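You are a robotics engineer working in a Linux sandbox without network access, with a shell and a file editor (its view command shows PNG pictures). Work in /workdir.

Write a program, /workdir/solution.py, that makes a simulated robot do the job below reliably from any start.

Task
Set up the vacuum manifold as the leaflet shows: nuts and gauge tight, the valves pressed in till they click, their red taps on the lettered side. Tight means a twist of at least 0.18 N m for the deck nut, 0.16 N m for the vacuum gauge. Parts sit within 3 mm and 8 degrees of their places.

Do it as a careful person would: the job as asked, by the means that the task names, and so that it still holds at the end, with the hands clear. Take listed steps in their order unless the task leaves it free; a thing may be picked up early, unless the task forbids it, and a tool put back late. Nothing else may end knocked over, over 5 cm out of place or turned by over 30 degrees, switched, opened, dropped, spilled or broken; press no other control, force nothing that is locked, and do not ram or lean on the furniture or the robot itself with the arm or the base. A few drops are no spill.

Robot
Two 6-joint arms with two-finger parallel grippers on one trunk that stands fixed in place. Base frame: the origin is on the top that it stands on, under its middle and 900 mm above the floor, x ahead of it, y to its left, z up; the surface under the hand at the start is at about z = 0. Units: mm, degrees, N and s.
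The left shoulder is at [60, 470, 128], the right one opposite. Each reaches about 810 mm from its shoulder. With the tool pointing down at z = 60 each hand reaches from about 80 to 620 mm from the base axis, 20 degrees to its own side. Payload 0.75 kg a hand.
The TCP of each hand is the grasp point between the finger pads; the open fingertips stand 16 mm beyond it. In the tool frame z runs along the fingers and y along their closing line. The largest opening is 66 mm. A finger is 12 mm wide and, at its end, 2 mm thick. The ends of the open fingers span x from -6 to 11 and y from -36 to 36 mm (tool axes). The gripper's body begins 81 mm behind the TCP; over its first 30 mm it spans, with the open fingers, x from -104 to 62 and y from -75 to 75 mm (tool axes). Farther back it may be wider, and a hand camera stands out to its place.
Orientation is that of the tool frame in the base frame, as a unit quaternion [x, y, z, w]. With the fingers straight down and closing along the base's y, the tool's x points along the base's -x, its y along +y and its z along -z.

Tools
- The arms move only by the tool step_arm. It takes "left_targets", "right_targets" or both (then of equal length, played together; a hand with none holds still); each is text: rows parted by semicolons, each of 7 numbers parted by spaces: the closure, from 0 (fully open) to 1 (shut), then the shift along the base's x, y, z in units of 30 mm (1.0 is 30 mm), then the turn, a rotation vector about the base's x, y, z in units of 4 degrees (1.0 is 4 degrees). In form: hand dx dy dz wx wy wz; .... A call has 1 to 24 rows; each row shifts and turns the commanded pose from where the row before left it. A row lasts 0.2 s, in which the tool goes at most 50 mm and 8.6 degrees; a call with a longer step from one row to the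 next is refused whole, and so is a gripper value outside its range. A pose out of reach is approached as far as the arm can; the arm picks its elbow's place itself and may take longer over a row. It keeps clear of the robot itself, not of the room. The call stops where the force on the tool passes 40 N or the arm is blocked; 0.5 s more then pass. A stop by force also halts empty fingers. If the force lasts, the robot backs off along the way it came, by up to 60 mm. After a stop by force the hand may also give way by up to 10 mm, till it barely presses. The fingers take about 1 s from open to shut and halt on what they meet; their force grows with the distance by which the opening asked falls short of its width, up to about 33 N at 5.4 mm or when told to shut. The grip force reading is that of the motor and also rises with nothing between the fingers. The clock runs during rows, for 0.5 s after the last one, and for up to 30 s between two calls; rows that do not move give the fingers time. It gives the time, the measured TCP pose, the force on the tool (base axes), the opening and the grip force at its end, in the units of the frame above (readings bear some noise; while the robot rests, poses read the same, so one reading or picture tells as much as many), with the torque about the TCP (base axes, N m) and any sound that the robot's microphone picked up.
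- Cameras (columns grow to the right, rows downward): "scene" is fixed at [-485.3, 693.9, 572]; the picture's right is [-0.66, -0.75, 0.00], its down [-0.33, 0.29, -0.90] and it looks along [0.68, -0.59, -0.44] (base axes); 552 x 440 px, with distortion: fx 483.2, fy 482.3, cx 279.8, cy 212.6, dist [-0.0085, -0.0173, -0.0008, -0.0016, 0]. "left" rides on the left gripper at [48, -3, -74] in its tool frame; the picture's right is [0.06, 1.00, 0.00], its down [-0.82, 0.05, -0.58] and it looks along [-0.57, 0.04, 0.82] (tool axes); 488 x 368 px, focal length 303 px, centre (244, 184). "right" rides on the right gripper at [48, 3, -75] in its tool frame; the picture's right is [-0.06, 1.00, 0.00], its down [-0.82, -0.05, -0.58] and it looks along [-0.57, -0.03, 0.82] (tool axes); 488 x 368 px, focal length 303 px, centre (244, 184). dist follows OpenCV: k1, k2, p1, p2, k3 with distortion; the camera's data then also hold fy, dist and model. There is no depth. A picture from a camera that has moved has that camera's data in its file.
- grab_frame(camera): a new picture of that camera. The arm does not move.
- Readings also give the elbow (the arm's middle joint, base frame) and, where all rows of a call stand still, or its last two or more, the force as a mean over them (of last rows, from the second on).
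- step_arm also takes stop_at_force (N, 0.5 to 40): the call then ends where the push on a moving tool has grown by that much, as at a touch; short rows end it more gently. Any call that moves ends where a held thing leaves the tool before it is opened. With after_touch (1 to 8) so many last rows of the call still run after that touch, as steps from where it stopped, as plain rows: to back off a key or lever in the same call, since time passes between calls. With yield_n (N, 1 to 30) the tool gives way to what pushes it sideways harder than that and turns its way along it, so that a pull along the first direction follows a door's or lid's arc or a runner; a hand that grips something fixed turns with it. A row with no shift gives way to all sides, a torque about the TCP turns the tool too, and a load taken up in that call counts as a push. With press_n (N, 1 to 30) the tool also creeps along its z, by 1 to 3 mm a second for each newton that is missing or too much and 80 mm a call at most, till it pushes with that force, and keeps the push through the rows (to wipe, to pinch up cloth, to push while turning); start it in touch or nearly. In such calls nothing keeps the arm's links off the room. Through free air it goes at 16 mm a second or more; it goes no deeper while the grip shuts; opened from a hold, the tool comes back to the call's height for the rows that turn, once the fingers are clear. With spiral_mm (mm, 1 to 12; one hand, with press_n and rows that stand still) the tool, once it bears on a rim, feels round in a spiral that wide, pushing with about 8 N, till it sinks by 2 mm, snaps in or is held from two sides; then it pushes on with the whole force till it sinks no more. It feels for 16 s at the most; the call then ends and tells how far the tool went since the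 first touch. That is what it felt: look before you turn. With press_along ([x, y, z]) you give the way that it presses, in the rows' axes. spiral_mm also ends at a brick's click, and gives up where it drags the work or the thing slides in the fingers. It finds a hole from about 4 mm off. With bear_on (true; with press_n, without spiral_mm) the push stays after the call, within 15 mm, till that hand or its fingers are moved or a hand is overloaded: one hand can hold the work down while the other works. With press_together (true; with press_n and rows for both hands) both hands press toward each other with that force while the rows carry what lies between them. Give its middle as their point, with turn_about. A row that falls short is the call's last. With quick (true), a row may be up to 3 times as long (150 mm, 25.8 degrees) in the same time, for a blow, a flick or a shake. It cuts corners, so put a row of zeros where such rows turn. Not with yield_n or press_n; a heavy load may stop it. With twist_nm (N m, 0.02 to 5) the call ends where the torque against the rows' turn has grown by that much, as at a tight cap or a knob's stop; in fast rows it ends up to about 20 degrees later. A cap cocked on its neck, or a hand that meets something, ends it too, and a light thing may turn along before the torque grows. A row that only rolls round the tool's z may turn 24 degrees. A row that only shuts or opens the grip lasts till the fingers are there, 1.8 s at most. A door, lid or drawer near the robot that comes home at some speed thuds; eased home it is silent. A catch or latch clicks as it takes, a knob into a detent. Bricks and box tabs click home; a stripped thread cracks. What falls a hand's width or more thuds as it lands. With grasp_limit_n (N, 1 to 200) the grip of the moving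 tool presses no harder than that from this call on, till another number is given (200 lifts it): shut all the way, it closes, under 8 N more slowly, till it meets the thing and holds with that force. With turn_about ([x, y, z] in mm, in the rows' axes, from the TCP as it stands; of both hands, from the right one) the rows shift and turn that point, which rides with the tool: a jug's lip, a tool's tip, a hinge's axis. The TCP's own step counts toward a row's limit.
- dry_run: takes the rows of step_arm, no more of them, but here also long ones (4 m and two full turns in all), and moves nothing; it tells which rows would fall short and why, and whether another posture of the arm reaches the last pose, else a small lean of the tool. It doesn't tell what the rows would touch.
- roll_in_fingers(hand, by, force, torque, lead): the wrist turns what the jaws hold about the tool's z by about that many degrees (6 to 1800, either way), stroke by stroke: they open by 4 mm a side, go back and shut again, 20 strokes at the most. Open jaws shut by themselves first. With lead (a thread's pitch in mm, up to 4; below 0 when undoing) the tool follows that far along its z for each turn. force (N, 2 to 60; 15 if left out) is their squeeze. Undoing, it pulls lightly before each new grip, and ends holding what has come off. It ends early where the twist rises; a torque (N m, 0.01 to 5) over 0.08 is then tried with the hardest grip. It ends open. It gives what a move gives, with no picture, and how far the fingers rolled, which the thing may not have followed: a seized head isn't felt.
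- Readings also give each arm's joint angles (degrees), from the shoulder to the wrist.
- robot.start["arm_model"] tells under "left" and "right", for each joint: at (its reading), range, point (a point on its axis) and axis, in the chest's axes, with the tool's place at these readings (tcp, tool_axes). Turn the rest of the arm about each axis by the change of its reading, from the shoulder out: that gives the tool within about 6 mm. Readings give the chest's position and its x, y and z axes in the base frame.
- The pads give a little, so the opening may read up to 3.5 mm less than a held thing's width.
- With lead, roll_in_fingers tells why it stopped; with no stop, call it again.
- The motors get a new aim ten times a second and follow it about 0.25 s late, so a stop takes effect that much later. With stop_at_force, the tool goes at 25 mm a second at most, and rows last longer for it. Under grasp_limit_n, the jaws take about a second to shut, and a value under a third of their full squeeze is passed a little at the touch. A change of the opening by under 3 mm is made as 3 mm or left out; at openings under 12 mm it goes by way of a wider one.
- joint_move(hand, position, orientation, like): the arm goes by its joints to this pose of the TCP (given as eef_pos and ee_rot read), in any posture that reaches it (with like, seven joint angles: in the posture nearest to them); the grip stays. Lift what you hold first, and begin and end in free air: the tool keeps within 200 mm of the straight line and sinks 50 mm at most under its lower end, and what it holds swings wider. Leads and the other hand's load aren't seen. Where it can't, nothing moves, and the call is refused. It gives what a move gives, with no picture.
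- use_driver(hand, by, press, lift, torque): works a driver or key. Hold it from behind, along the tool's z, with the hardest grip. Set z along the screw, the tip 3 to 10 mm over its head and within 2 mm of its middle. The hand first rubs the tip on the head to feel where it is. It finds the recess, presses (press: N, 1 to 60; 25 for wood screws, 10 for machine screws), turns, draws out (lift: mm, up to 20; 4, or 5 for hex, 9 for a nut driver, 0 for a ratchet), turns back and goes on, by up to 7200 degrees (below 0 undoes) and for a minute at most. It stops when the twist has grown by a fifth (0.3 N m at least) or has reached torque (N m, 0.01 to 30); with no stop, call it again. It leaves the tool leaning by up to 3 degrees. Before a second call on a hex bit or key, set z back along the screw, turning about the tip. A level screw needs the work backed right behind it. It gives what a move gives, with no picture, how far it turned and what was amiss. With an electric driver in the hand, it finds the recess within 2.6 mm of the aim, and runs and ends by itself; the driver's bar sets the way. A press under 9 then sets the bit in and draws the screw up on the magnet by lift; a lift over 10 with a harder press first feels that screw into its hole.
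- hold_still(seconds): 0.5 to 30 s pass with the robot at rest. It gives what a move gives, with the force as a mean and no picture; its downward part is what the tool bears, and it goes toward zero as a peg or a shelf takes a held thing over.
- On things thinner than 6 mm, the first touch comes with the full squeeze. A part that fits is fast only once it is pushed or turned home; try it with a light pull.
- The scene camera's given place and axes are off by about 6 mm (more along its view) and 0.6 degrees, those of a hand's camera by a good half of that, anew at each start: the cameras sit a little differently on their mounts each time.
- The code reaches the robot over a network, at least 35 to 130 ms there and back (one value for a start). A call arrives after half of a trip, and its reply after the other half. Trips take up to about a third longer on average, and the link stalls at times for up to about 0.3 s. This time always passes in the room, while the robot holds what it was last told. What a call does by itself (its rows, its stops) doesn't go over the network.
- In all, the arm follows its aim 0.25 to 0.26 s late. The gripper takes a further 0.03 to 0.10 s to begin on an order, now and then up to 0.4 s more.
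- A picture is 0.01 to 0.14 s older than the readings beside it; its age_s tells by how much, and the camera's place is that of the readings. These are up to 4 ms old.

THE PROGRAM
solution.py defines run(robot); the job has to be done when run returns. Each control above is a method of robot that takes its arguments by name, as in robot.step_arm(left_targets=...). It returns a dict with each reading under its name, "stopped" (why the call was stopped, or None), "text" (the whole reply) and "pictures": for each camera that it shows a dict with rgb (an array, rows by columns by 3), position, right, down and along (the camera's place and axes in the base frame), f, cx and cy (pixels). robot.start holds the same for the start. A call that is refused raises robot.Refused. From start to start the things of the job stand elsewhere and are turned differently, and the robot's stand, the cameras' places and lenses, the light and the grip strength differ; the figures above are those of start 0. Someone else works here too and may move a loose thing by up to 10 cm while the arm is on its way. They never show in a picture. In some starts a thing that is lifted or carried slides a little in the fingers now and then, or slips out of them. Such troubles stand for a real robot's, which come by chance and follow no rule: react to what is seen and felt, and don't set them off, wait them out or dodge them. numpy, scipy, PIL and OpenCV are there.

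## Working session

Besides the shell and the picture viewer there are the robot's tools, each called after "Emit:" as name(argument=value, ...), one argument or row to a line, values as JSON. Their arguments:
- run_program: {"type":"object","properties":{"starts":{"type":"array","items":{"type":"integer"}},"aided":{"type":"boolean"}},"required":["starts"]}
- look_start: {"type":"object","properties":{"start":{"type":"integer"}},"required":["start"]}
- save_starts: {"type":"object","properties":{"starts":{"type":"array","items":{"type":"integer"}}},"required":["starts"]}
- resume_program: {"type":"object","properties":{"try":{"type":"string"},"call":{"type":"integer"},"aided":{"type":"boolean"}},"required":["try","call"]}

Start 0 reads:
time: 0.0
left_eef_pos: [325.6, 140.4, 226.8]
left_ee_rot: [0.001, 1.0, 0.004, -0.003]
left_wrist_force: [-0.6, 0.4, 0.2]
left_wrist_torque: [0.01, -0.02, -0.01]
left_gripper_width: 66.0
left_gripper_force: 0.1
left_joint angles: [51.1, 13.1, 0.0, 73.1, 0.0, 94.4, 51.0]
left_elbow: [138.9, 372.1, 407.0]
right_eef_pos: [343.0, -87.8, 225.1]
right_ee_rot: [-0.001, 1.0, -0.006, -0.004]
right_wrist_force: [-0.8, -0.1, -0.8]
right_wrist_torque: [0.03, 0.0, -0.02]
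right_gripper_width: 66.0
right_gripper_force: 0.0
right_joint angles: [53.5, 25.5, 0.0, 54.6, 0.0, 100.8, 53.4]
right_elbow: [169.2, -323.1, 372.8]
chest position: [-0.0, -0.0, 127.9]
chest axes: [[1.0, 0.0004, 0.0], [-0.0004, 1.0, 0.0], [0.0, 0.0, 1.0]]
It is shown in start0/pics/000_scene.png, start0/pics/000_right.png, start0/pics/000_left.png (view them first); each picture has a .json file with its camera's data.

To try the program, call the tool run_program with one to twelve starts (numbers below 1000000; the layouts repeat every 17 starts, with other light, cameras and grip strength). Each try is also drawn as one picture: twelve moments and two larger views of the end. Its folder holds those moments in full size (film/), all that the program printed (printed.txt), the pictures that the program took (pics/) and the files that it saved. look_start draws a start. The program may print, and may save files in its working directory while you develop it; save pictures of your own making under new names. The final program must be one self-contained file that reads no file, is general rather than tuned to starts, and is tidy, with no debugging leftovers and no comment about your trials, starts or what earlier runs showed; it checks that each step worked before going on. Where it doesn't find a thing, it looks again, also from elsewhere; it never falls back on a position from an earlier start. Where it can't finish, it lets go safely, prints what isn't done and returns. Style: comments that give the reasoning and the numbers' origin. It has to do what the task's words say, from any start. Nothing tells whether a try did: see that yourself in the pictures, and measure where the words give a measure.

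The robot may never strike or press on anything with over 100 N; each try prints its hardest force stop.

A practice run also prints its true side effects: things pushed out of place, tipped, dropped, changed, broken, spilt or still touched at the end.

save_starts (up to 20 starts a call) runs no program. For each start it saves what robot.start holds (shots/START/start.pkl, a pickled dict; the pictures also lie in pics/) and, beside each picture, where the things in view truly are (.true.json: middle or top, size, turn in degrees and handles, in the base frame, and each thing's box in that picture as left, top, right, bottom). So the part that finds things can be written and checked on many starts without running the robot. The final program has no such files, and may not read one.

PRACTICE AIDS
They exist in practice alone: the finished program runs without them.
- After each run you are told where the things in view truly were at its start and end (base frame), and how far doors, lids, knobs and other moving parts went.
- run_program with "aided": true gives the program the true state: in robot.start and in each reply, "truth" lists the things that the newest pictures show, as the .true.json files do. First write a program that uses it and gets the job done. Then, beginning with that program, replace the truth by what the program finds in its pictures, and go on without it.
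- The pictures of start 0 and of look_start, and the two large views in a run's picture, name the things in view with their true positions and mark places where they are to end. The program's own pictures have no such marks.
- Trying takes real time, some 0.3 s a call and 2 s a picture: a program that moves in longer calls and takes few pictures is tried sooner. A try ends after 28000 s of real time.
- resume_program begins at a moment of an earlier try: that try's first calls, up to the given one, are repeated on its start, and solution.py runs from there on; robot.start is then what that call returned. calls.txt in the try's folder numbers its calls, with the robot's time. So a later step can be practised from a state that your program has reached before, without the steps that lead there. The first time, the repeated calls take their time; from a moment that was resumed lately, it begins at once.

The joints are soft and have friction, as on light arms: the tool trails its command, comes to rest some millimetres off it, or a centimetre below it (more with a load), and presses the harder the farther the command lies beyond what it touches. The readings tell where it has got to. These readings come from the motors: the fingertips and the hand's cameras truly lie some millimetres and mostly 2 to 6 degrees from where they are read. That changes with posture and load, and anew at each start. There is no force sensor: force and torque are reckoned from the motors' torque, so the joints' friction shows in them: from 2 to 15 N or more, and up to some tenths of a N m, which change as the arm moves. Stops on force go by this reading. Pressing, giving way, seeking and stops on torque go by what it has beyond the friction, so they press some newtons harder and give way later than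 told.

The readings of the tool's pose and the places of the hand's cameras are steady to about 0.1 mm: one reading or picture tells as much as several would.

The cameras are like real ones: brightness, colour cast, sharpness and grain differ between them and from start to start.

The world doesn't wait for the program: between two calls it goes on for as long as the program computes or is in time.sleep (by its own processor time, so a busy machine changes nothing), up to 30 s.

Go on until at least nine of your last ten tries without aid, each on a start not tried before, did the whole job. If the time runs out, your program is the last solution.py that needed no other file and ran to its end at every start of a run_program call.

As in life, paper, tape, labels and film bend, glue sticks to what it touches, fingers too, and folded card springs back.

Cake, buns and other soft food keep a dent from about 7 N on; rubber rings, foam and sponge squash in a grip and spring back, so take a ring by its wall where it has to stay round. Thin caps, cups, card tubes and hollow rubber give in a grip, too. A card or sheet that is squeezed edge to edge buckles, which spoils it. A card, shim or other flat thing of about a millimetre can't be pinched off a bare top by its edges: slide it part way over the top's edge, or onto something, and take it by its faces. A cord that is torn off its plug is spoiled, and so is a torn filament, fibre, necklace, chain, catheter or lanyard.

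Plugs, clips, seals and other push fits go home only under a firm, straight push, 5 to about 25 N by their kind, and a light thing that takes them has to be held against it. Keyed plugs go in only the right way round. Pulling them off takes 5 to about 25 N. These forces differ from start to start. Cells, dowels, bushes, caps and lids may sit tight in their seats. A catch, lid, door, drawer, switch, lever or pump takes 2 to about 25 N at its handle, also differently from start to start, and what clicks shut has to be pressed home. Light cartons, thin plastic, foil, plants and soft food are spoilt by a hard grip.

```bash
cd /workdir; ls -laR . | head -50; cat start0/pics/*.json; nproc; free -g; python3 -V
```

```text
.:
total 16
drwxr-xr-x  4 agent agent 4096 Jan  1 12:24 .
drwxr-xr-x 22 root  root  4096 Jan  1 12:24 ..
drwxr-xr-x  2 agent agent 4096 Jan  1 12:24 pics
drwxr-xr-x  3 agent agent 4096 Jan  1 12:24 start0

./pics:
total 8
drwxr-xr-x 2 agent agent 4096 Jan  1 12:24 .
drwxr-xr-x 4 agent agent 4096 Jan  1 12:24 ..

./start0:
total 12
drwxr-xr-x 3 agent agent 4096 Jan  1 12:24 .
drwxr-xr-x 4 agent agent 4096 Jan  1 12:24 ..
drwxr-xr-x 2 agent agent 4096 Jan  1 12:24 pics

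./start0/pics:
total 860
drwxr-xr-x 2 agent agent   4096 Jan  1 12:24 .
drwxr-xr-x 3 agent agent   4096 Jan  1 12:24 ..
-rw-r--r-- 1 agent agent    192 Jan  1  1970 000_left.json
-rw-r--r-- 1 agent agent 237246 Jan  1  1970 000_left.png
-rw-r--r-- 1 agent agent    195 Jan  1  1970 000_right.json
-rw-r--r-- 1 agent agent 210081 Jan  1  1970 000_right.png
-rw-r--r-- 1 agent agent    278 Jan  1  1970 000_scene.json
-rw-r--r-- 1 agent agent 406014 Jan  1  1970 000_scene.png
{"position": [277.5, 136.8, 300.6], "right": [-0.0568, 0.9983, 0.01], "down": [0.8205, 0.041, 0.5701], "along": [0.5687, 0.0406, -0.8215], "f": 302.6, "cx": 244.0, "cy": 184.0, "age_s": 0.052}{"position": [295.5, -84.3, 300.3], "right": [0.0601, 0.9981, -0.0118], "down": [0.8213, -0.0428, 0.569], "along": [0.5674, -0.044, -0.8222], "f": 302.6, "cx": 244.0, "cy": 184.0, "age_s": 0.054}{"position": [-485.3, 693.9, 572.0], "right": [-0.6579, -0.7531, 0.0], "down": [-0.3339, 0.2917, -0.8963], "along": [0.6751, -0.5897, -0.4434], "f": 483.2, "cx": 279.8, "cy": 212.6, "fy": 482.3, "dist": [-0.0085, -0.0173, -0.0008, -0.0016, 0], "model": "radial", "age_s": 0.063}2
               total        used        free      shared  buff/cache   available
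Mem:               3           0           3           0           0           3
Swap:              0           0           0
Python 3.13.15
```

View /workdir/start0/pics/000_scene.png

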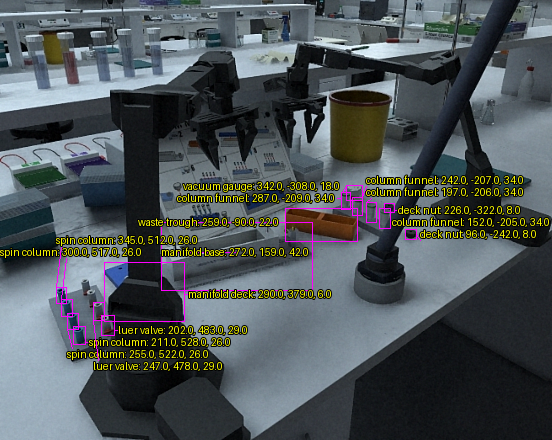

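View /workdir/start0/pics/000_right.png

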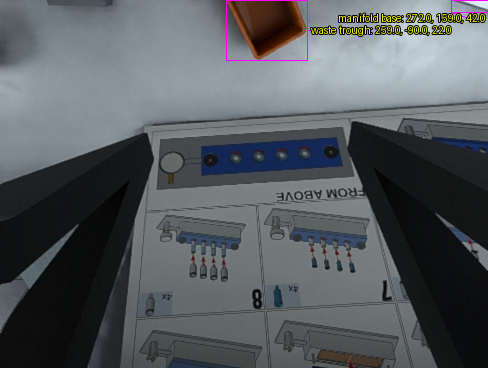

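View /workdir/start0/pics/000_left.png

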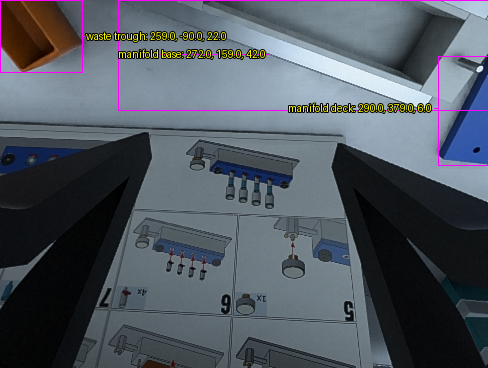

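Emit:
save_starts(
  starts=[0,1,2,3,4,5,6,7,8,9,10,11,12,13,14,15,16],
)

```text
shots/0: start.pkl, pics/000_scene.true.json, pics/000_right.true.json, pics/000_left.true.json
shots/1: start.pkl, pics/000_scene.true.json, pics/000_right.true.json, pics/000_left.true.json
shots/2: start.pkl, pics/000_scene.true.json, pics/000_right.true.json, pics/000_left.true.json
shots/3: start.pkl, pics/000_scene.true.json, pics/000_right.true.json, pics/000_left.true.json
shots/4: start.pkl, pics/000_scene.true.json, pics/000_right.true.json, pics/000_left.true.json
shots/5: start.pkl, pics/000_scene.true.json, pics/000_right.true.json, pics/000_left.true.json
shots/6: start.pkl, pics/000_scene.true.json, pics/000_right.true.json, pics/000_left.true.json
shots/7: start.pkl, pics/000_scene.true.json, pics/000_right.true.json, pics/000_left.true.json
shots/8: start.pkl, pics/000_scene.true.json, pics/000_right.true.json, pics/000_left.true.json
shots/9: start.pkl, pics/000_scene.true.json, pics/000_right.true.json, pics/000_left.true.json
shots/10: start.pkl, pics/000_scene.true.json, pics/000_right.true.json, pics/000_left.true.json
shots/11: start.pkl, pics/000_scene.true.json, pics/000_right.true.json, pics/000_left.true.json
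shots/12: start.pkl, pics/000_scene.true.json, pics/000_right.true.json, pics/000_left.true.json
shots/13: start.pkl, pics/000_scene.true.json, pics/000_right.true.json, pics/000_left.true.json
shots/14: start.pkl, pics/000_scene.true.json, pics/000_right.true.json, pics/000_left.true.json
shots/15: start.pkl, pics/000_scene.true.json, pics/000_right.true.json, pics/000_left.true.json
shots/16: start.pkl, pics/000_scene.true.json, pics/000_right.true.json, pics/000_left.true.json
```

Emit:
look_start(
  start=1,
)

```text
time: 0.0
left_eef_pos: [325.1, 141.2, 263.7]
left_ee_rot: [0.001, 1.0, 0.004, -0.003]
left_wrist_force: [-0.2, 0.4, -0.8]
left_wrist_torque: [0.04, -0.02, 0.04]
left_gripper_width: 66.1
left_gripper_force: 0.0
left_joint angles: [51.1, 14.0, 0.0, 64.7, 0.1, 102.0, 51.0]
left_elbow: [142.0, 368.2, 405.0]
right_eef_pos: [274.9, -91.7, 279.0]
right_ee_rot: [-0.001, 1.0, -0.005, -0.004]
right_wrist_force: [-0.3, 0.0, 0.4]
right_wrist_torque: [0.03, -0.05, 0.02]
right_gripper_width: 66.1
right_gripper_force: 0.0
right_joint angles: [60.4, 18.1, 0.0, 55.7, 0.1, 107.0, 60.3]
right_elbow: [134.1, -339.8, 395.0]
chest position: [-0.0, 0.0, 127.9]
chest axes: [[1.0, 0.0, 0.0], [0.0, 1.0, 0.0], [0.0, 0.0, 1.0]]
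pictures: runs/002_start1/pics/000_scene.png, runs/002_start1/pics/000_right.png, runs/002_start1/pics/000_left.png
```

```bash
cd /workdir; ls -R shots/0 runs; for f in shots/0/pics/*.true.json; do echo $f; cat $f; echo; done; python3 -c "
import pickle
d=pickle.load(open('shots/0/start.pkl','rb'))
for k,v in d.items():
    if k=='pictures':
        for c,p in v.items(): print(c,{a:(b if a!='rgb' else b.shape) for a,b in p.items()})
    else: print(k,':',v)
"; pip list 2>/dev/null
```

```text
runs:
002_start1

runs/002_start1:
pics

runs/002_start1/pics:
000_left.json
000_left.png
000_right.json
000_right.png
000_scene.json
000_scene.png

shots/0:
pics
start.pkl

shots/0/pics:
000_left.json
000_left.png
000_left.true.json
000_right.json
000_right.png
000_right.true.json
000_scene.json
000_scene.png
000_scene.true.json
shots/0/pics/000_left.true.json
{"time_s": 0.0, "things": [{"name": "manifold base", "centre": [272.0, 159.0, 42.0], "size": [330.0, 100.0, 84.0], "yaw": -104.0, "tilt": 0, "foot_top_z": [0.0, 84.0], "box": [118, 0, 488, 110]}, {"name": "waste trough", "centre": [259.0, -90.0, 22.0], "size": [177.0, 45.0, 43.0], "yaw": 28.0, "tilt": 0, "foot_top_z": [0.0, 43.0], "box": [0, 0, 82, 72]}, {"name": "manifold deck", "centre": [290.0, 379.0, 6.0], "size": [240.0, 58.0, 12.0], "yaw": -1.0, "tilt": 0, "foot_top_z": [0.0, 12.0], "box": [438, 56, 488, 165]}, {"name": "spin column", "centre": [211.0, 528.0, 26.0], "size": [15.0, 15.0, 36.0], "yaw": -97.0, "tilt": 0, "foot_top_z": [8.0, 44.0]}, {"name": "column funnel", "centre": [152.0, -205.0, 34.0], "size": [23.0, 23.0, 58.0], "yaw": -92.0, "tilt": 0, "foot_top_z": [5.0, 63.0]}, {"name": "spin column", "centre": [255.0, 522.0, 26.0], "size": [15.0, 15.0, 36.0], "yaw": -97.0, "tilt": 0, "foot_top_z": [8.0, 44.0]},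 {"name": "column funnel", "centre": [197.0, -206.0, 34.0], "size": [23.0, 23.0, 58.0], "yaw": -92.0, "tilt": 0, "foot_top_z": [5.0, 63.0]}, {"name": "spin column", "centre": [300.0, 517.0, 26.0], "size": [15.0, 15.0, 36.0], "yaw": -97.0, "tilt": 0, "foot_top_z": [8.0, 44.0]}, {"name": "column funnel", "centre": [242.0, -207.0, 34.0], "size": [23.0, 23.0, 58.0], "yaw": -92.0, "tilt": 0, "foot_top_z": [5.0, 63.0]}, {"name": "spin column", "centre": [345.0, 512.0, 26.0], "size": [15.0, 15.0, 36.0], "yaw": -97.0, "tilt": 0, "foot_top_z": [8.0, 44.0]}, {"name": "column funnel", "centre": [287.0, -209.0, 34.0], "size": [23.0, 23.0, 58.0], "yaw": -92.0, "tilt": 0, "foot_top_z": [5.0, 63.0]}, {"name": "deck nut", "centre": [96.0, -242.0, 8.0], "size": [26.0, 26.0, 15.0], "yaw": -82.0, "tilt": 0, "foot_top_z": [0.0, 15.0]}, {"name": "deck nut", "centre": [226.0, -322.0, 8.0], "size": [26.0, 26.0, 15.0], "yaw": -101.0, "tilt": 0, "foot_top_z": [0.0, 15.0]}, {"name": "vacuum gauge", "centre": [342.0, -308.0, 18.0], "size": [44.0, 44.0, 35.0], "yaw": -58.0, "tilt": 0, "foot_top_z": [0.0, 35.0]}, {"name": "luer valve", "centre": [202.0, 483.0, 29.0], "size": [18.0, 20.0, 41.0], "yaw": -97.0, "tilt": 0, "foot_top_z": [8.0, 49.0]}, {"name": "luer valve", "centre": [247.0, 478.0, 29.0], "size": [18.0, 20.0, 41.0], "yaw": -97.0, "tilt": 0, "foot_top_z": [8.0, 49.0]}]}
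shots/0/pics/000_right.true.json
{"time_s": 0.0, "things": [{"name": "manifold base", "centre": [272.0, 159.0, 42.0], "size": [330.0, 100.0, 84.0], "yaw": -104.0, "tilt": 0, "foot_top_z": [0.0, 84.0], "box": [451, 0, 488, 12]}, {"name": "waste trough", "centre": [259.0, -90.0, 22.0], "size": [177.0, 45.0, 43.0], "yaw": 28.0, "tilt": 0, "foot_top_z": [0.0, 43.0], "box": [226, 0, 307, 60]}, {"name": "manifold deck", "centre": [290.0, 379.0, 6.0], "size": [240.0, 58.0, 12.0], "yaw": -1.0, "tilt": 0, "foot_top_z": [0.0, 12.0]}, {"name": "spin column", "centre": [211.0, 528.0, 26.0], "size": [15.0, 15.0, 36.0], "yaw": -97.0, "tilt": 0, "foot_top_z": [8.0, 44.0]}, {"name": "column funnel", "centre": [152.0, -205.0, 34.0], "size": [23.0, 23.0, 58.0], "yaw": -92.0, "tilt": 0, "foot_top_z": [5.0, 63.0]}, {"name": "spin column", "centre": [255.0, 522.0, 26.0], "size": [15.0, 15.0, 36.0], "yaw": -97.0, "tilt": 0, "foot_top_z": [8.0, 44.0]}, {"name": "column funnel", "centre": [197.0, -206.0, 34.0], "size": [23.0, 23.0, 58.0], "yaw": -92.0, "tilt": 0, "foot_top_z": [5.0, 63.0]}, {"name": "spin column", "centre": [300.0, 517.0, 26.0], "size": [15.0, 15.0, 36.0], "yaw": -97.0, "tilt": 0, "foot_top_z": [8.0, 44.0]}, {"name": "column funnel", "centre": [242.0, -207.0, 34.0], "size": [23.0, 23.0, 58.0], "yaw": -92.0, "tilt": 0, "foot_top_z": [5.0, 63.0]}, {"name": "spin column", "centre": [345.0, 512.0, 26.0], "size": [15.0, 15.0, 36.0], "yaw": -97.0, "tilt": 0, "foot_top_z": [8.0, 44.0]}, {"name": "column funnel", "centre": [287.0, -209.0, 34.0], "size": [23.0, 23.0, 58.0], "yaw": -92.0, "tilt": 0, "foot_top_z": [5.0, 63.0]}, {"name": "deck nut", "centre": [96.0, -242.0, 8.0], "size": [26.0, 26.0, 15.0], "yaw": -82.0, "tilt": 0, "foot_top_z": [0.0, 15.0]}, {"name": "deck nut", "centre":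 [226.0, -322.0, 8.0], "size": [26.0, 26.0, 15.0], "yaw": -101.0, "tilt": 0, "foot_top_z": [0.0, 15.0]}, {"name": "vacuum gauge", "centre": [342.0, -308.0, 18.0], "size": [44.0, 44.0, 35.0], "yaw": -58.0, "tilt": 0, "foot_top_z": [0.0, 35.0]}, {"name": "luer valve", "centre": [202.0, 483.0, 29.0], "size": [18.0, 20.0, 41.0], "yaw": -97.0, "tilt": 0, "foot_top_z": [8.0, 49.0]}, {"name": "luer valve", "centre": [247.0, 478.0, 29.0], "size": [18.0, 20.0, 41.0], "yaw": -97.0, "tilt": 0, "foot_top_z": [8.0, 49.0]}]}
shots/0/pics/000_scene.true.json
{"time_s": 0.0, "things": [{"name": "manifold base", "centre": [272.0, 159.0, 42.0], "size": [330.0, 100.0, 84.0], "yaw": -104.0, "tilt": 0, "foot_top_z": [0.0, 84.0], "box": [161, 222, 312, 290]}, {"name": "waste trough", "centre": [259.0, -90.0, 22.0], "size": [177.0, 45.0, 43.0], "yaw": 28.0, "tilt": 0, "foot_top_z": [0.0, 43.0], "box": [285, 208, 357, 241]}, {"name": "manifold deck", "centre": [290.0, 379.0, 6.0], "size": [240.0, 58.0, 12.0], "yaw": -1.0, "tilt": 0, "foot_top_z": [0.0, 12.0], "box": [104, 262, 184, 321]}, {"name": "spin column", "centre": [211.0, 528.0, 26.0], "size": [15.0, 15.0, 36.0], "yaw": -97.0, "tilt": 0, "foot_top_z": [8.0, 44.0], "box": [73, 326, 85, 344]}, {"name": "column funnel", "centre": [152.0, -205.0, 34.0], "size": [23.0, 23.0, 58.0], "yaw": -92.0, "tilt": 0, "foot_top_z": [5.0, 63.0], "box": [379, 208, 390, 228]}, {"name": "spin column", "centre": [255.0, 522.0, 26.0], "size": [15.0, 15.0, 36.0], "yaw": -97.0, "tilt": 0, "foot_top_z": [8.0, 44.0], "box": [67, 313, 78, 329]}, {"name": "column funnel", "centre": [197.0, -206.0, 34.0], "size": [23.0, 23.0, 58.0], "yaw": -92.0, "tilt": 0, "foot_top_z": [5.0, 63.0], "box": [366, 202, 376, 222]}, {"name": "spin column", "centre": [300.0, 517.0, 26.0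], "size": [15.0, 15.0, 36.0], "yaw": -97.0, "tilt": 0, "foot_top_z": [8.0, 44.0], "box": [61, 299, 72, 316]}, {"name": "column funnel", "centre": [242.0, -207.0, 34.0], "size": [23.0, 23.0, 58.0], "yaw": -92.0, "tilt": 0, "foot_top_z": [5.0, 63.0], "box": [352, 197, 362, 215]}, {"name": "spin column", "centre": [345.0, 512.0, 26.0], "size": [15.0, 15.0, 36.0], "yaw": -97.0, "tilt": 0, "foot_top_z": [8.0, 44.0], "box": [56, 287, 66, 303]}, {"name": "column funnel", "centre": [287.0, -209.0, 34.0], "size": [23.0, 23.0, 58.0], "yaw": -92.0, "tilt": 0, "foot_top_z": [5.0, 63.0], "box": [341, 192, 350, 209]}, {"name": "deck nut", "centre": [96.0, -242.0, 8.0], "size": [26.0, 26.0, 15.0], "yaw": -82.0, "tilt": 0, "foot_top_z": [0.0, 15.0], "box": [405, 229, 416, 239]}, {"name": "deck nut", "centre": [226.0, -322.0, 8.0], "size": [26.0, 26.0, 15.0], "yaw": -101.0, "tilt": 0, "foot_top_z": [0.0, 15.0], "box": [384, 203, 394, 212]}, {"name": "vacuum gauge", "centre": [342.0, -308.0, 18.0], "size": [44.0, 44.0, 35.0], "yaw": -58.0, "tilt": 0, "foot_top_z": [0.0, 35.0], "box": [346, 185, 362, 200]}, {"name": "luer valve", "centre": [202.0, 483.0, 29.0], "size": [18.0, 20.0, 41.0], "yaw": -97.0, "tilt": 0, "foot_top_z": [8.0, 49.0], "box": [101, 315, 114, 335]}, {"name": "luer valve", "centre": [247.0, 478.0, 29.0], "size": [18.0, 20.0, 41.0], "yaw": -97.0, "tilt": 0, "foot_top_z": [8.0, 49.0], "box": [93, 302, 104, 320]}]}
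stopped : None
text : time: 0.0
left_eef_pos: [325.6, 140.4, 226.8]
left_ee_rot: [0.001, 1.0, 0.004, -0.003]
left_wrist_force: [-0.6, 0.4, 0.2]
left_wrist_torque: [0.01, -0.02, -0.01]
left_gripper_width: 66.0
left_gripper_force: 0.1
left_joint angles: [51.1, 13.1, 0.0, 73.1, 0.0, 94.4, 51.0]
left_elbow: [138.9, 372.1, 407.0]
right_eef_pos: [343.0, -87.8, 225.1]
right_ee_rot: [-0.001, 1.0, -0.006, -0.004]
right_wrist_force: [-0.8, -0.1, -0.8]
right_wrist_torque: [0.03, 0.0, -0.02]
right_gripper_width: 66.0
right_gripper_force: 0.0
right_joint angles: [53.5, 25.5, 0.0, 54.6, 0.0, 100.8, 53.4]
right_elbow: [169.2, -323.1, 372.8]
chest position: [-0.0, -0.0, 127.9]
chest axes: [[1.0, 0.0004, 0.0], [-0.0004, 1.0, 0.0], [0.0, 0.0, 1.0]]
time : 0.0
left_eef_pos : [325.6, 140.4, 226.8]
left_ee_rot : [0.001, 1.0, 0.004, -0.003]
left_wrist_force : [-0.6, 0.4, 0.2]
left_wrist_torque : [0.01, -0.02, -0.01]
left_gripper_width : 66.0
left_gripper_force : 0.1
left_joint angles : [51.1, 13.1, 0.0, 73.1, 0.0, 94.4, 51.0]
left_elbow : [138.9, 372.1, 407.0]
right_eef_pos : [343.0, -87.8, 225.1]
right_ee_rot : [-0.001, 1.0, -0.006, -0.004]
right_wrist_force : [-0.8, -0.1, -0.8]
right_wrist_torque : [0.03, 0.0, -0.02]
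right_gripper_width : 66.0
right_gripper_force : 0.0
right_joint angles : [53.5, 25.5, 0.0, 54.6, 0.0, 100.8, 53.4]
right_elbow : [169.2, -323.1, 372.8]
chest position : [-0.0, -0.0, 127.9]
chest axes : [[1.0, 0.0004, 0.0], [-0.0004, 1.0, 0.0], [0.0, 0.0, 1.0]]
scene {'position': array([-485.3,  693.9,  572. ]), 'right': array([-0.6579, -0.7531,  0.    ]), 'down': array([-0.3339,  0.2917, -0.8963]), 'along': array([ 0.6751, -0.5897, -0.4434]), 'f': 483.2, 'cx': 279.8, 'cy': 212.6, 'fy': 482.3, 'dist': array([-0.0085, -0.0173, -0.0008, -0.0016,  0.    ]), 'model': 'radial', 'age_s': 0.063, 'rgb': (440, 552, 3)}
right {'position': array([295.5, -84.3, 300.3]), 'right': array([ 0.0601,  0.9981, -0.0118]), 'down': array([ 0.8213, -0.0428,  0.569 ]), 'along': array([ 0.5674, -0.044 , -0.8222]), 'f': 302.6, 'cx': 244.0, 'cy': 184.0, 'age_s': 0.054, 'rgb': (368, 488, 3)}
left {'position': array([277.5, 136.8, 300.6]), 'right': array([-0.0568,  0.9983,  0.01  ]), 'down': array([0.8205, 0.041 , 0.5701]), 'along': array([ 0.5687,  0.0406, -0.8215]), 'f': 302.6, 'cx': 244.0, 'cy': 184.0, 'age_s': 0.052, 'rgb': (368, 488, 3)}
arm_model : {'left': {'at': [51.15, 13.14, 0.0, 73.12, 0.01, 94.42, 51.02], 'range': [[-175.0, 175.0], [-104.0, 70.0], [0.0, 0.0], [2.0, 178.0], [-175.0, 175.0], [-105.0, 126.0], [-175.0, 175.0]], 'point': [[60.0, 470.0, -48.0], [60.0, 470.0, 0.0], [60.0, 470.0, 0.0], [139.2, 371.7, 278.6], [264.4, 216.3, 291.7], [327.0, 138.6, 298.2], [326.2, 139.5, 193.5]], 'axis': [[0.0, 0.0, -1.0], [0.7788, 0.6273, 0.0], [0.0, 0.0, 0.0], [0.7788, 0.6273, 0.0], [-0.626, 0.7771, -0.0652], [0.7788, 0.6273, -0.0002], [0.0076, -0.0091, 0.9999]], 'slides': [False, False, False, False, False, False, False], 'tcp': [325.5, 140.4, 98.5], 'tool_axes': [[-1.0, 0.0015, 0.0068], [0.0016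, 1.0, 0.0091], [-0.0068, 0.0091, -0.9999]]}, 'right': {'at': [53.48, 25.5, 0.0, 54.59, 0.02, 100.77, 53.39], 'range': [[-175.0, 175.0], [-104.0, 70.0], [0.0, 0.0], [2.0, 178.0], [-175.0, 175.0], [-105.0, 126.0], [-175.0, 175.0]], 'point': [[60.0, -470.0, -48.0], [60.0, -470.0, 0.0], [60.0, -470.0, 0.0], [168.9, -323.0, 245.2], [286.1, -164.7, 279.6], [344.7, -85.5, 296.8], [343.8, -86.8, 192.1]], 'axis': [[0.0, 0.0, 1.0], [-0.8036, 0.5951, 0.0], [0.0, 0.0, 0.0], [-0.8036, 0.5951, 0.0], [0.5863, 0.7916, 0.1721], [-0.8037, 0.5951, 0.0003], [-0.0092, -0.012, -0.9999]], 'slides': [False, False, False, False, False, False, False], 'tcp': [343.0, -87.9, 97.1], 'tool_axes': [[-1.0, -0.0008, 0.0084], [-0.0009, 0.9999, -0.012], [-0.0084, -0.012, -0.9999]]}}
```

View /workdir/runs/002_start1/pics/000_scene.png

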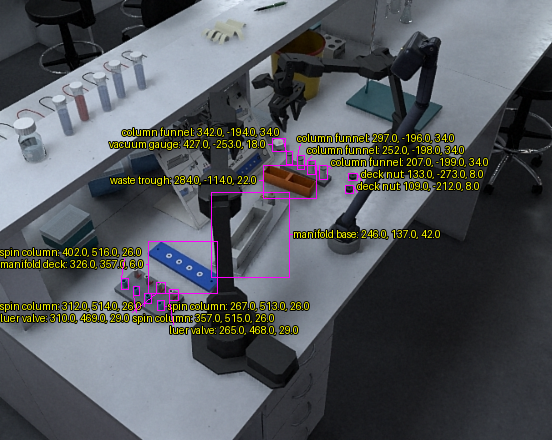

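```bash
cd /workdir; mkdir -p dev; cat > dev/ov.py <<'E'
import json,pickle,numpy as np,cv2
for s in range(17):
    d=pickle.load(open(f'shots/{s}/start.pkl','rb'))
    t=json.load(open(f'shots/{s}/pics/000_scene.true.json'))['things']
    p=d['pictures']['scene']
    print(s,'cam',p['position'],p['f'],p['rgb'].shape,'L',d['left_eef_pos'],'R',d['right_eef_pos'], d['pictures']['left']['f'],d['pictures']['left']['rgb'].shape, d['arm_model']['left']['point'][0])
    by={}
    for x in t: by.setdefault(x['name'],[]).append(x)
    for n,l in by.items():
        print('   ',n,l[0]['size'],[(int(x['centre'][0]),int(x['centre'][1]),int(x['centre'][2]),int(x['yaw'])) for x in l])
ims=[cv2.resize(pickle.load(open(f'shots/{s}/start.pkl','rb'))['pictures']['scene']['rgb'],(552,440))[:,:,::-1] for s in range(17)]
ims.append(np.zeros_like(ims[0]))
for k in range(2):
    cv2.imwrite(f'dev/m{k}.png',np.vstack([np.hstack(ims[k*9+i*3:k*9+i*3+3]) for i in range(3)]))
E
python3 dev/ov.py; python3 -c "import cv2,scipy,numpy;print(cv2.__version__,scipy.__version__,numpy.__version__)"; python3 -c "import matplotlib" ; python3 -c "import mujoco"; which gcc
```

```text
0 cam [-485.3  693.9  572. ] 483.2 (440, 552, 3) L [325.6, 140.4, 226.8] R [343.0, -87.8, 225.1] 302.6 (368, 488, 3) [60.0, 470.0, -48.0]
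    manifold base [330.0, 100.0, 84.0] [(272, 159, 42, -104)]
    waste trough [177.0, 45.0, 43.0] [(259, -90, 22, 28)]
    manifold deck [240.0, 58.0, 12.0] [(290, 379, 6, -1)]
    spin column [15.0, 15.0, 36.0] [(211, 528, 26, -97), (255, 522, 26, -97), (300, 517, 26, -97), (345, 512, 26, -97)]
    column funnel [23.0, 23.0, 58.0] [(152, -205, 34, -92), (197, -206, 34, -92), (242, -207, 34, -92), (287, -209, 34, -92)]
    deck nut [26.0, 26.0, 15.0] [(96, -242, 8, -82), (226, -322, 8, -101)]
    vacuum gauge [44.0, 44.0, 35.0] [(342, -308, 18, -58)]
    luer valve [18.0, 20.0, 41.0] [(202, 483, 29, -97), (247, 478, 29, -97)]
1 cam [-572.3 1121.9 1357.5] 603.9 (440, 552, 3) L [325.1, 141.2, 263.7] R [274.9, -91.7, 279.0] 302.6 (368, 488, 3) [60.0, 470.0, -48.0]
    manifold base [330.0, 100.0, 84.0] [(246, 137, 42, -79)]
    waste trough [177.0, 45.0, 43.0] [(284, -114, 22, 8)]
    manifold deck [240.0, 58.0, 12.0] [(326, 357, 6, 0)]
    spin column [15.0, 15.0, 36.0] [(267, 513, 26, -89), (312, 514, 26, -89), (357, 515, 26, -89), (402, 516, 26, -89)]
    column funnel [23.0, 23.0, 58.0] [(207, -199, 34, -88), (252, -198, 34, -88), (297, -196, 34, -88), (342, -194, 34, -88)]
    deck nut [26.0, 26.0, 15.0] [(109, -212, 8, -77), (133, -273, 8, -108)]
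    vacuum gauge [44.0, 44.0, 35.0] [(427, -253, 18, -123)]
    luer valve [18.0, 20.0, 41.0] [(265, 468, 29, -89), (310, 469, 29, -89)]
2 cam [-230.9  788.1 1264.7] 603.9 (440, 552, 3) L [329.3, 131.8, 267.7] R [320.1, -150.9, 226.9] 302.6 (368, 488, 3) [60.0, 470.0, -48.0]
    manifold base [330.0, 100.0, 84.0] [(253, 141, 42, -97)]
    waste trough [177.0, 45.0, 43.0] [(230, -104, 22, -12)]
    manifold deck [240.0, 58.0, 12.0] [(299, 365, 6, 0)]
    spin column [15.0, 15.0, 36.0] [(235, 533, 26, -102), (279, 524, 26, -102), (323, 515, 26, -102), (367, 506, 26, -102)]
    column funnel [23.0, 23.0, 58.0] [(123, -218, 34, -94), (168, -222, 34, -94), (212, -225, 34, -94), (257, -228, 34, -94)]
    deck nut [26.0, 26.0, 15.0] [(167, -303, 8, -54), (261, -320, 8, -56)]
    vacuum gauge [44.0, 44.0, 35.0] [(381, -330, 18, -80)]
    luer valve [18.0, 20.0, 41.0] [(223, 490, 29, -102), (267, 481, 29, -102)]
3 cam [-275.  -566.5  649.5] 561.8 (440, 552, 3) L [319.8, 152.4, 226.3] R [326.7, -137.3, 226.3] 302.6 (368, 488, 3) [60.0, 470.0, -48.0]
    manifold base [330.0, 100.0, 84.0] [(230, 111, 42, -107)]
    waste trough [177.0, 45.0, 43.0] [(315, -147, 22, -3)]
    manifold deck [240.0, 58.0, 12.0] [(256, 380, 6, 11)]
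    spin column [15.0, 15.0, 36.0] [(224, 522, 26, -87), (269, 524, 26, -87), (314, 527, 26, -87), (358, 529, 26, -87)]
    column funnel [23.0, 23.0, 58.0] [(241, -220, 34, -93), (286, -223, 34, -93), (331, -225, 34, -93), (375, -227, 34, -93)]
    deck nut [26.0, 26.0, 15.0] [(301, -336, 8, -94), (177, -299, 8, -100)]
    vacuum gauge [44.0, 44.0, 35.0] [(446, -177, 18, -101)]
    luer valve [18.0, 20.0, 41.0] [(223, 477, 29, -87), (268, 479, 29, -87)]
4 cam [-269.4 -321.3  906.9] 497.2 (440, 552, 3) L [308.2, 174.9, 258.8] R [320.9, -150.7, 261.8] 302.6 (368, 488, 3) [60.0, 470.0, -48.0]
    manifold base [330.0, 100.0, 84.0] [(228, 164, 42, -80)]
    waste trough [177.0, 45.0, 43.0] [(173, -115, 22, 12)]
    manifold deck [240.0, 58.0, 12.0] [(297, 392, 6, 0)]
    spin column [15.0, 15.0, 36.0] [(245, 527, 26, -95), (289, 523, 26, -95), (334, 519, 26, -95), (379, 515, 26, -95)]
    column funnel [23.0, 23.0, 58.0] [(323, -210, 34, -89), (368, -210, 34, -89), (413, -209, 34, -89), (458, -209, 34, -89)]
    deck nut [26.0, 26.0, 15.0] [(122, -223, 8, -117), (152, -322, 8, -98)]
    vacuum gauge [44.0, 44.0, 35.0] [(218, -213, 18, -54)]
    luer valve [18.0, 20.0, 41.0] [(238, 483, 29, -95), (282, 479, 29, -95)]
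5 cam [-1054.5  1382.8  1444.2] 603.9 (440, 552, 3) L [323.0, 145.8, 226.6] R [330.4, -128.2, 226.0] 302.6 (368, 488, 3) [60.0, 470.0, -48.0]
    manifold base [330.0, 100.0, 84.0] [(195, 142, 42, -73)]
    waste trough [177.0, 45.0, 43.0] [(283, -97, 22, 20)]
    manifold deck [240.0, 58.0, 12.0] [(298, 389, 6, -1)]
    spin column [15.0, 15.0, 36.0] [(216, 521, 26, -97), (261, 516, 26, -97), (306, 511, 26, -97), (350, 506, 26, -97)]
    column funnel [23.0, 23.0, 58.0] [(203, -223, 34, -90), (248, -223, 34, -90), (293, -224, 34, -90), (338, -224, 34, -90)]
    deck nut [26.0, 26.0, 15.0] [(317, -311, 8, -75)]
    vacuum gauge [44.0, 44.0, 35.0] [(447, -263, 18, -121)]
    luer valve [18.0, 20.0, 41.0] [(208, 477, 29, -97), (253, 472, 29, -97), (297, 466, 29, -97)]
6 cam [ -46.1  348.9 1076.6] 497.4 (440, 552, 3) L [324.0, 144.4, 226.8] R [331.7, -123.1, 226.4] 302.6 (368, 488, 3) [60.0, 470.0, -48.0]
    manifold base [330.0, 100.0, 84.0] [(190, 148, 42, -70)]
    waste trough [177.0, 45.0, 43.0] [(210, -85, 22, -4)]
    manifold deck [240.0, 58.0, 12.0] [(323, 382, 6, 3)]
    spin column [15.0, 15.0, 36.0] [(190, 514, 26, -84), (235, 518, 26, -84), (280, 523, 26, -84), (324, 528, 26, -84)]
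    column funnel [23.0, 23.0, 58.0] [(174, -218, 34, -94), (218, -221, 34, -94), (263, -223, 34, -94), (308, -226, 34, -94)]
    deck nut [26.0, 26.0, 15.0] [(99, -221, 8, -76), (360, -215, 8, -90)]
    vacuum gauge [44.0, 44.0, 35.0] [(348, -334, 18, -81)]
    luer valve [18.0, 20.0, 41.0] [(281, 478, 29, -84), (326, 482, 29, -84)]
7 cam [-310.4 -339.   862.2] 586.5 (440, 552, 3) L [312.8, 167.3, 261.5] R [323.3, -145.1, 226.6] 302.6 (368, 488, 3) [60.0, 470.0, -48.0]
    manifold base [330.0, 100.0, 84.0] [(233, 101, 42, -91)]
    waste trough [177.0, 45.0, 43.0] [(275, -135, 22, 2)]
    manifold deck [240.0, 58.0, 12.0] [(246, 345, 6, 0)]
    spin column [15.0, 15.0, 36.0] [(219, 507, 26, -89), (264, 508, 26, -89), (309, 509, 26, -89), (354, 510, 26, -89)]
    column funnel [23.0, 23.0, 58.0] [(205, -202, 34, -96), (250, -207, 34, -96), (295, -211, 34, -96), (340, -215, 34, -96)]
    deck nut [26.0, 26.0, 15.0] [(69, -249, 8, -120), (144, -230, 8, -102)]
    vacuum gauge [44.0, 44.0, 35.0] [(434, -240, 18, -112)]
    luer valve [18.0, 20.0, 41.0] [(217, 462, 29, -89), (262, 463, 29, -89)]
8 cam [-277.7  771.6 1170.1] 603.9 (440, 552, 3) L [309.9, 172.4, 260.9] R [324.7, -142.8, 261.4] 302.6 (368, 488, 3) [60.0, 470.0, -48.0]
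    manifold base [330.0, 100.0, 84.0] [(250, 118, 42, -106)]
    waste trough [177.0, 45.0, 43.0] [(237, -113, 22, -3)]
    manifold deck [240.0, 58.0, 12.0] [(339, 386, 6, 3)]
    spin column [15.0, 15.0, 36.0] [(261, 530, 26, -91), (306, 529, 26, -91), (351, 528, 26, -91), (396, 528, 26, -91)]
    column funnel [23.0, 23.0, 58.0] [(205, -196, 34, -89), (250, -195, 34, -89), (295, -195, 34, -89), (340, -194, 34, -89)]
    deck nut [26.0, 26.0, 15.0] [(129, -304, 8, -126), (219, -295, 8, -110)]
    vacuum gauge [44.0, 44.0, 35.0] [(383, -262, 18, -69)]
    luer valve [18.0, 20.0, 41.0] [(257, 485, 29, -91), (302, 484, 29, -91)]
9 cam [-330.1 -309.3  878.9] 603.9 (440, 552, 3) L [319.4, 154.2, 226.7] R [281.2, -71.4, 279.6] 302.6 (368, 488, 3) [60.0, 470.0, -48.0]
    manifold base [330.0, 100.0, 84.0] [(209, 132, 42, -65)]
    waste trough [177.0, 45.0, 43.0] [(271, -112, 22, -21)]
    manifold deck [240.0, 58.0, 12.0] [(288, 385, 6, 2)]
    spin column [15.0, 15.0, 36.0] [(204, 523, 26, -97), (249, 518, 26, -97), (293, 512, 26, -97), (338, 507, 26, -97)]
    column funnel [23.0, 23.0, 58.0] [(214, -220, 34, -89), (259, -220, 34, -89), (304, -219, 34, -89), (349, -218, 34, -89)]
    deck nut [26.0, 26.0, 15.0] [(133, -284, 8, -101), (147, -205, 8, -101)]
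    vacuum gauge [44.0, 44.0, 35.0] [(332, -294, 18, -103)]
    luer valve [18.0, 20.0, 41.0] [(196, 479, 29, -97), (240, 473, 29, -97)]
10 cam [-399.5  893.2 1020. ] 603.9 (440, 552, 3) L [329.6, 130.7, 225.5] R [308.7, -174.3, 275.8] 302.6 (368, 488, 3) [60.0, 470.0, -48.0]
    manifold base [330.0, 100.0, 84.0] [(239, 86, 42, -84)]
    waste trough [177.0, 45.0, 43.0] [(205, -139, 22, 3)]
    manifold deck [240.0, 58.0, 12.0] [(166, 341, 6, 11)]
    spin column [15.0, 15.0, 36.0] [(251, 526, 26, -98), (296, 520, 26, -98), (341, 514, 26, -98), (385, 508, 26, -98)]
    column funnel [23.0, 23.0, 58.0] [(204, -225, 34, -84), (248, -220, 34, -84), (293, -215, 34, -84), (338, -211, 34, -84)]
    deck nut [26.0, 26.0, 15.0] [(92, -292, 8, -108), (384, -296, 8, -102)]
    vacuum gauge [44.0, 44.0, 35.0] [(433, -204, 18, -89)]
    luer valve [18.0, 20.0, 41.0] [(242, 482, 29, -98), (287, 476, 29, -98)]
11 cam [-658.8 1137.2 1213.5] 603.9 (440, 552, 3) L [328.8, 132.8, 247.8] R [311.9, -167.5, 253.2] 302.6 (368, 488, 3) [60.0, 470.0, -48.0]
    manifold base [330.0, 100.0, 84.0] [(271, 78, 42, -86)]
    waste trough [177.0, 45.0, 43.0] [(247, -141, 22, 5)]
    manifold deck [240.0, 58.0, 12.0] [(339, 370, 6, 8)]
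    spin column [15.0, 15.0, 36.0] [(280, 530, 26, -98), (324, 524, 26, -98), (369, 518, 26, -98), (413, 511, 26, -98)]
    column funnel [23.0, 23.0, 58.0] [(190, -223, 34, -85), (235, -219, 34, -85), (279, -215, 34, -85), (324, -212, 34, -85)]
    deck nut [26.0, 26.0, 15.0] [(125, -200, 8, -75), (381, -267, 8, -73)]
    vacuum gauge [44.0, 44.0, 35.0] [(449, -201, 18, -82)]
    luer valve [18.0, 20.0, 41.0] [(270, 486, 29, -98), (315, 480, 29, -98)]
12 cam [-380.9  772.2 1172. ] 603.9 (440, 552, 3) L [333.3, 119.2, 225.6] R [310.0, -171.2, 291.1] 302.6 (368, 488, 3) [60.0, 470.0, -48.0]
    manifold base [330.0, 100.0, 84.0] [(210, 95, 42, -69)]
    waste trough [177.0, 45.0, 43.0] [(234, -147, 22, -1)]
    manifold deck [240.0, 58.0, 12.0] [(275, 365, 6, 6)]
    spin column [15.0, 15.0, 36.0] [(225, 505, 26, -86), (269, 508, 26, -86), (314, 511, 26, -86), (359, 514, 26, -86)]
    column funnel [23.0, 23.0, 58.0] [(237, -219, 34, -88), (282, -218, 34, -88), (327, -216, 34, -88), (372, -215, 34, -88)]
    deck nut [26.0, 26.0, 15.0] [(107, -228, 8, -107), (122, -301, 8, -60)]
    vacuum gauge [44.0, 44.0, 35.0] [(334, -291, 18, -62)]
    luer valve [18.0, 20.0, 41.0] [(224, 460, 29, -86), (269, 463, 29, -86)]
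13 cam [-187.8  335.6 1410.3] 603.9 (440, 552, 3) L [333.2, 120.6, 250.3] R [326.4, -136.6, 225.9] 302.6 (368, 488, 3) [60.0, 470.0, -48.0]
    manifold base [330.0, 100.0, 84.0] [(217, 135, 42, -80)]
    waste trough [177.0, 45.0, 43.0] [(272, -118, 22, -9)]
    manifold deck [240.0, 58.0, 12.0] [(311, 407, 6, 1)]
    spin column [15.0, 15.0, 36.0] [(218, 532, 26, -93), (263, 529, 26, -93), (308, 527, 26, -93), (353, 525, 26, -93)]
    column funnel [23.0, 23.0, 58.0] [(112, -225, 34, -87), (157, -223, 34, -87), (202, -220, 34, -87), (247, -218, 34, -87)]
    deck nut [26.0, 26.0, 15.0] [(134, -327, 8, -59), (276, -292, 8, -67)]
    vacuum gauge [44.0, 44.0, 35.0] [(423, -244, 18, -95)]
    luer valve [18.0, 20.0, 41.0] [(212, 487, 29, -93), (257, 485, 29, -93)]
14 cam [-147.9 -364.   926.7] 602.3 (440, 552, 3) L [273.8, 96.2, 279.7] R [361.0, -211.3, 226.9] 302.6 (368, 488, 3) [60.0, 470.0, -48.0]
    manifold base [330.0, 100.0, 84.0] [(258, 91, 42, -94)]
    waste trough [177.0, 45.0, 43.0] [(279, -130, 22, 1)]
    manifold deck [240.0, 58.0, 12.0] [(250, 330, 6, -7)]
    spin column [15.0, 15.0, 36.0] [(278, 514, 26, -85), (323, 518, 26, -85), (368, 522, 26, -85), (413, 527, 26, -85)]
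    column funnel [23.0, 23.0, 58.0] [(265, -205, 34, -87), (310, -203, 34, -87), (355, -201, 34, -87), (400, -199, 34, -87)]
    deck nut [26.0, 26.0, 15.0] [(183, -307, 8, -89), (326, -324, 8, -53)]
    vacuum gauge [44.0, 44.0, 35.0] [(390, -312, 18, -95)]
    luer valve [18.0, 20.0, 41.0] [(279, 469, 29, -85), (324, 473, 29, -85)]
15 cam [-939.3 1520.9 1410. ] 603.9 (440, 552, 3) L [326.1, 140.2, 270.1] R [322.5, -144.6, 226.4] 302.6 (368, 488, 3) [60.0, 470.0, -48.0]
    manifold base [330.0, 100.0, 84.0] [(195, 123, 42, -72)]
    waste trough [177.0, 45.0, 43.0] [(196, -127, 22, -2)]
    manifold deck [240.0, 58.0, 12.0] [(356, 372, 6, 3)]
    spin column [15.0, 15.0, 36.0] [(238, 513, 26, -94), (283, 511, 26, -94), (328, 508, 26, -94), (373, 505, 26, -94)]
    column funnel [23.0, 23.0, 58.0] [(212, -196, 34, -102), (256, -206, 34, -102), (300, -215, 34, -102), (344, -224, 34, -102)]
    deck nut [26.0, 26.0, 15.0] [(125, -186, 8, -71)]
    vacuum gauge [44.0, 44.0, 35.0] [(318, -309, 18, -104)]
    luer valve [18.0, 20.0, 41.0] [(232, 469, 29, -94), (277, 466, 29, -94), (322, 463, 29, -94)]
16 cam [-104.3  596.3  976.8] 582.4 (440, 552, 3) L [324.8, 141.4, 226.1] R [278.8, -80.5, 269.4] 302.6 (368, 488, 3) [60.0, 470.0, -48.0]
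    manifold base [330.0, 100.0, 84.0] [(219, 127, 42, -97)]
    waste trough [177.0, 45.0, 43.0] [(212, -111, 22, -9)]
    manifold deck [240.0, 58.0, 12.0] [(308, 375, 6, -9)]
    spin column [15.0, 15.0, 36.0] [(310, 525, 26, -93), (355, 522, 26, -93), (400, 519, 26, -93), (445, 517, 26, -93)]
    column funnel [23.0, 23.0, 58.0] [(309, -226, 34, -81), (353, -218, 34, -81), (398, -211, 34, -81), (442, -204, 34, -81)]
    deck nut [26.0, 26.0, 15.0] [(87, -162, 8, -71), (136, -255, 8, -125)]
    vacuum gauge [44.0, 44.0, 35.0] [(343, -339, 18, -110)]
    luer valve [18.0, 20.0, 41.0] [(305, 480, 29, -93), (350, 477, 29, -93)]
4.12.0 1.16.1 2.3.5Traceback (most recent call last):
  File "<string>", line 1, in <module>
    import matplotlib
ModuleNotFoundError: No module named 'matplotlib'
which: no gcc in (/usr/local/sbin:/usr/local/bin:/usr/sbin:/usr/bin:/sbin:/bin)
```

View /workdir/dev/m0.png

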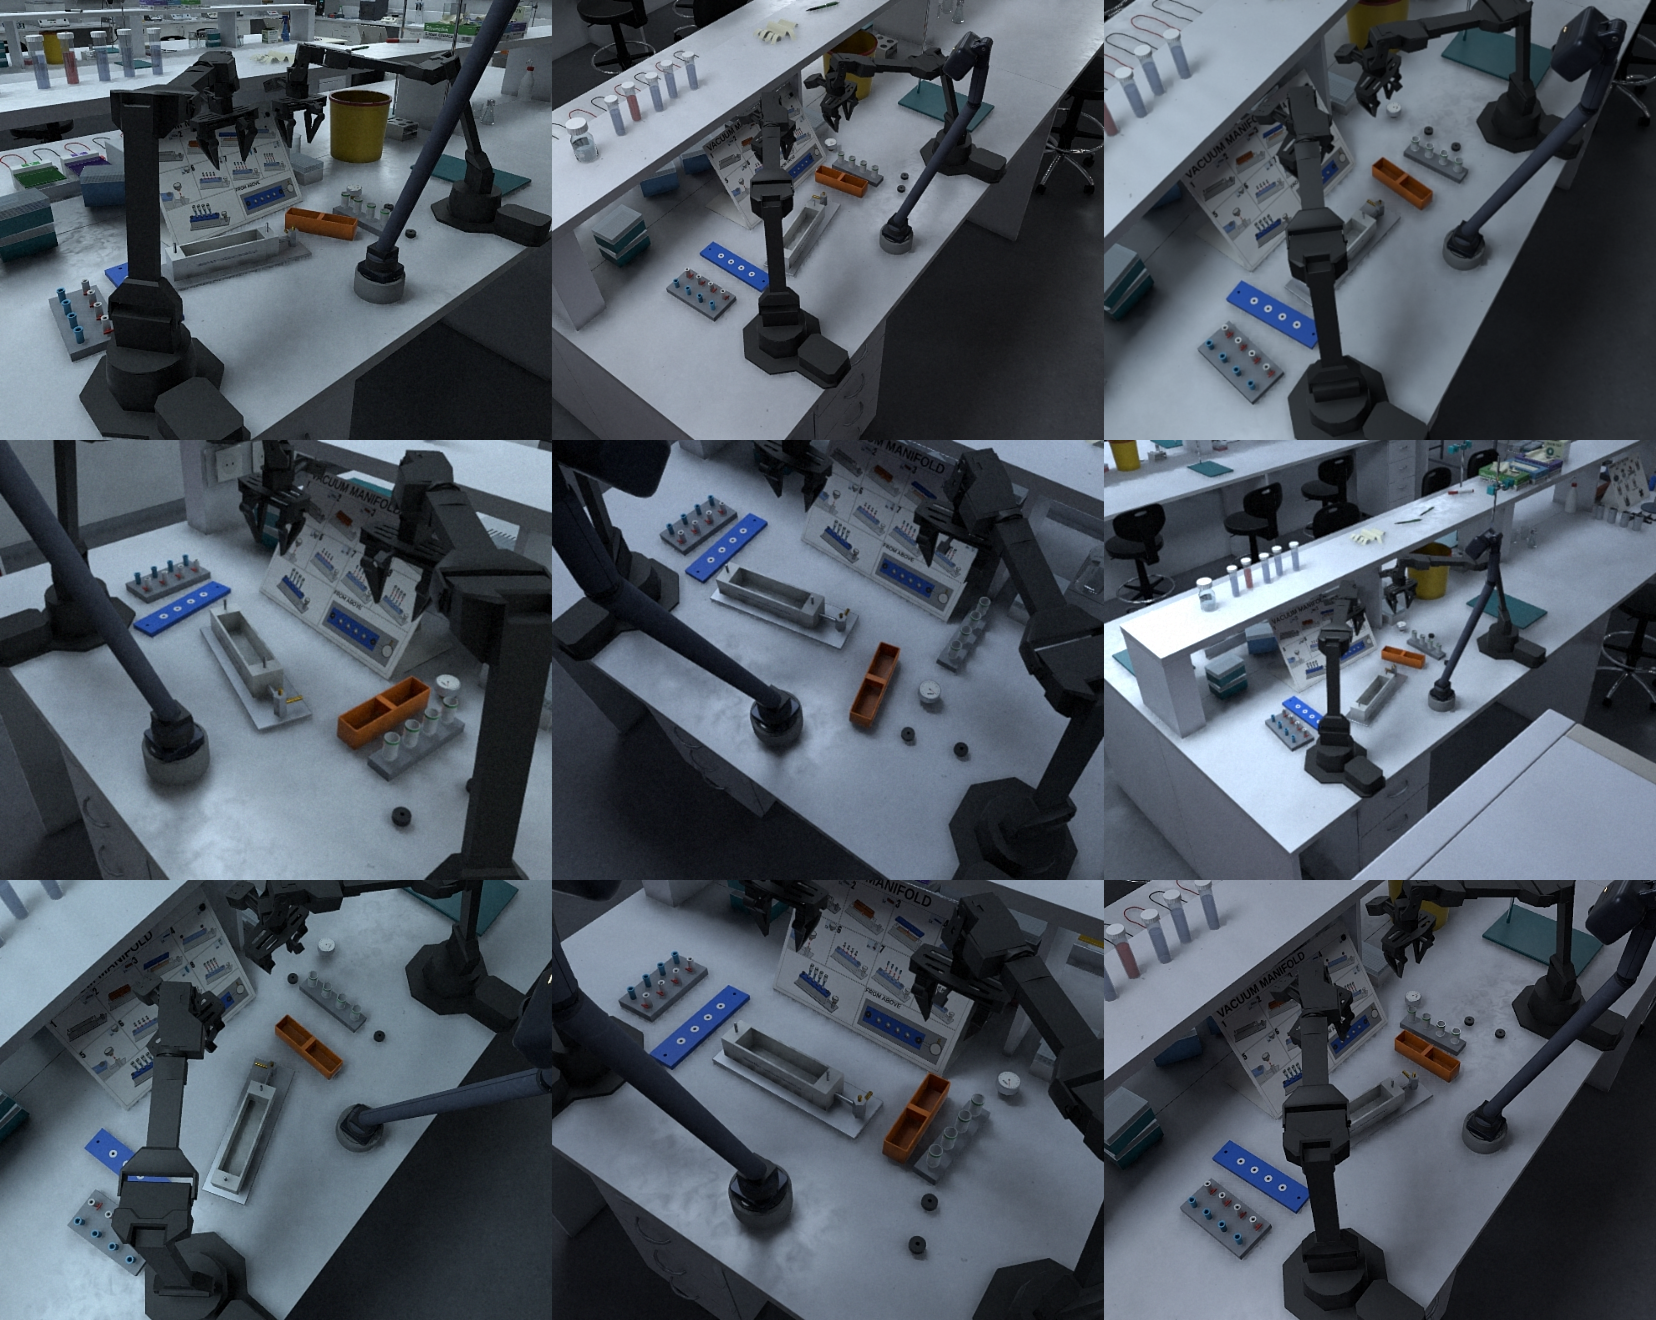

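```bash
cd /workdir; cat > dev/ov2.py <<'E'
import json,pickle,numpy as np,cv2
ims=[]
for s in [1,4,9,12,13,14]:
    d=pickle.load(open(f'shots/{s}/start.pkl','rb'))
    ims.append(np.hstack([d['pictures'][c]['rgb'][::-1,::-1,::-1] for c in ('left','right')]))
cv2.imwrite('dev/m.png',np.vstack([np.hstack(ims[i*2:i*2+2]) for i in range(3)]))
E
python3 dev/ov2.py
```

```text
(no output)
```

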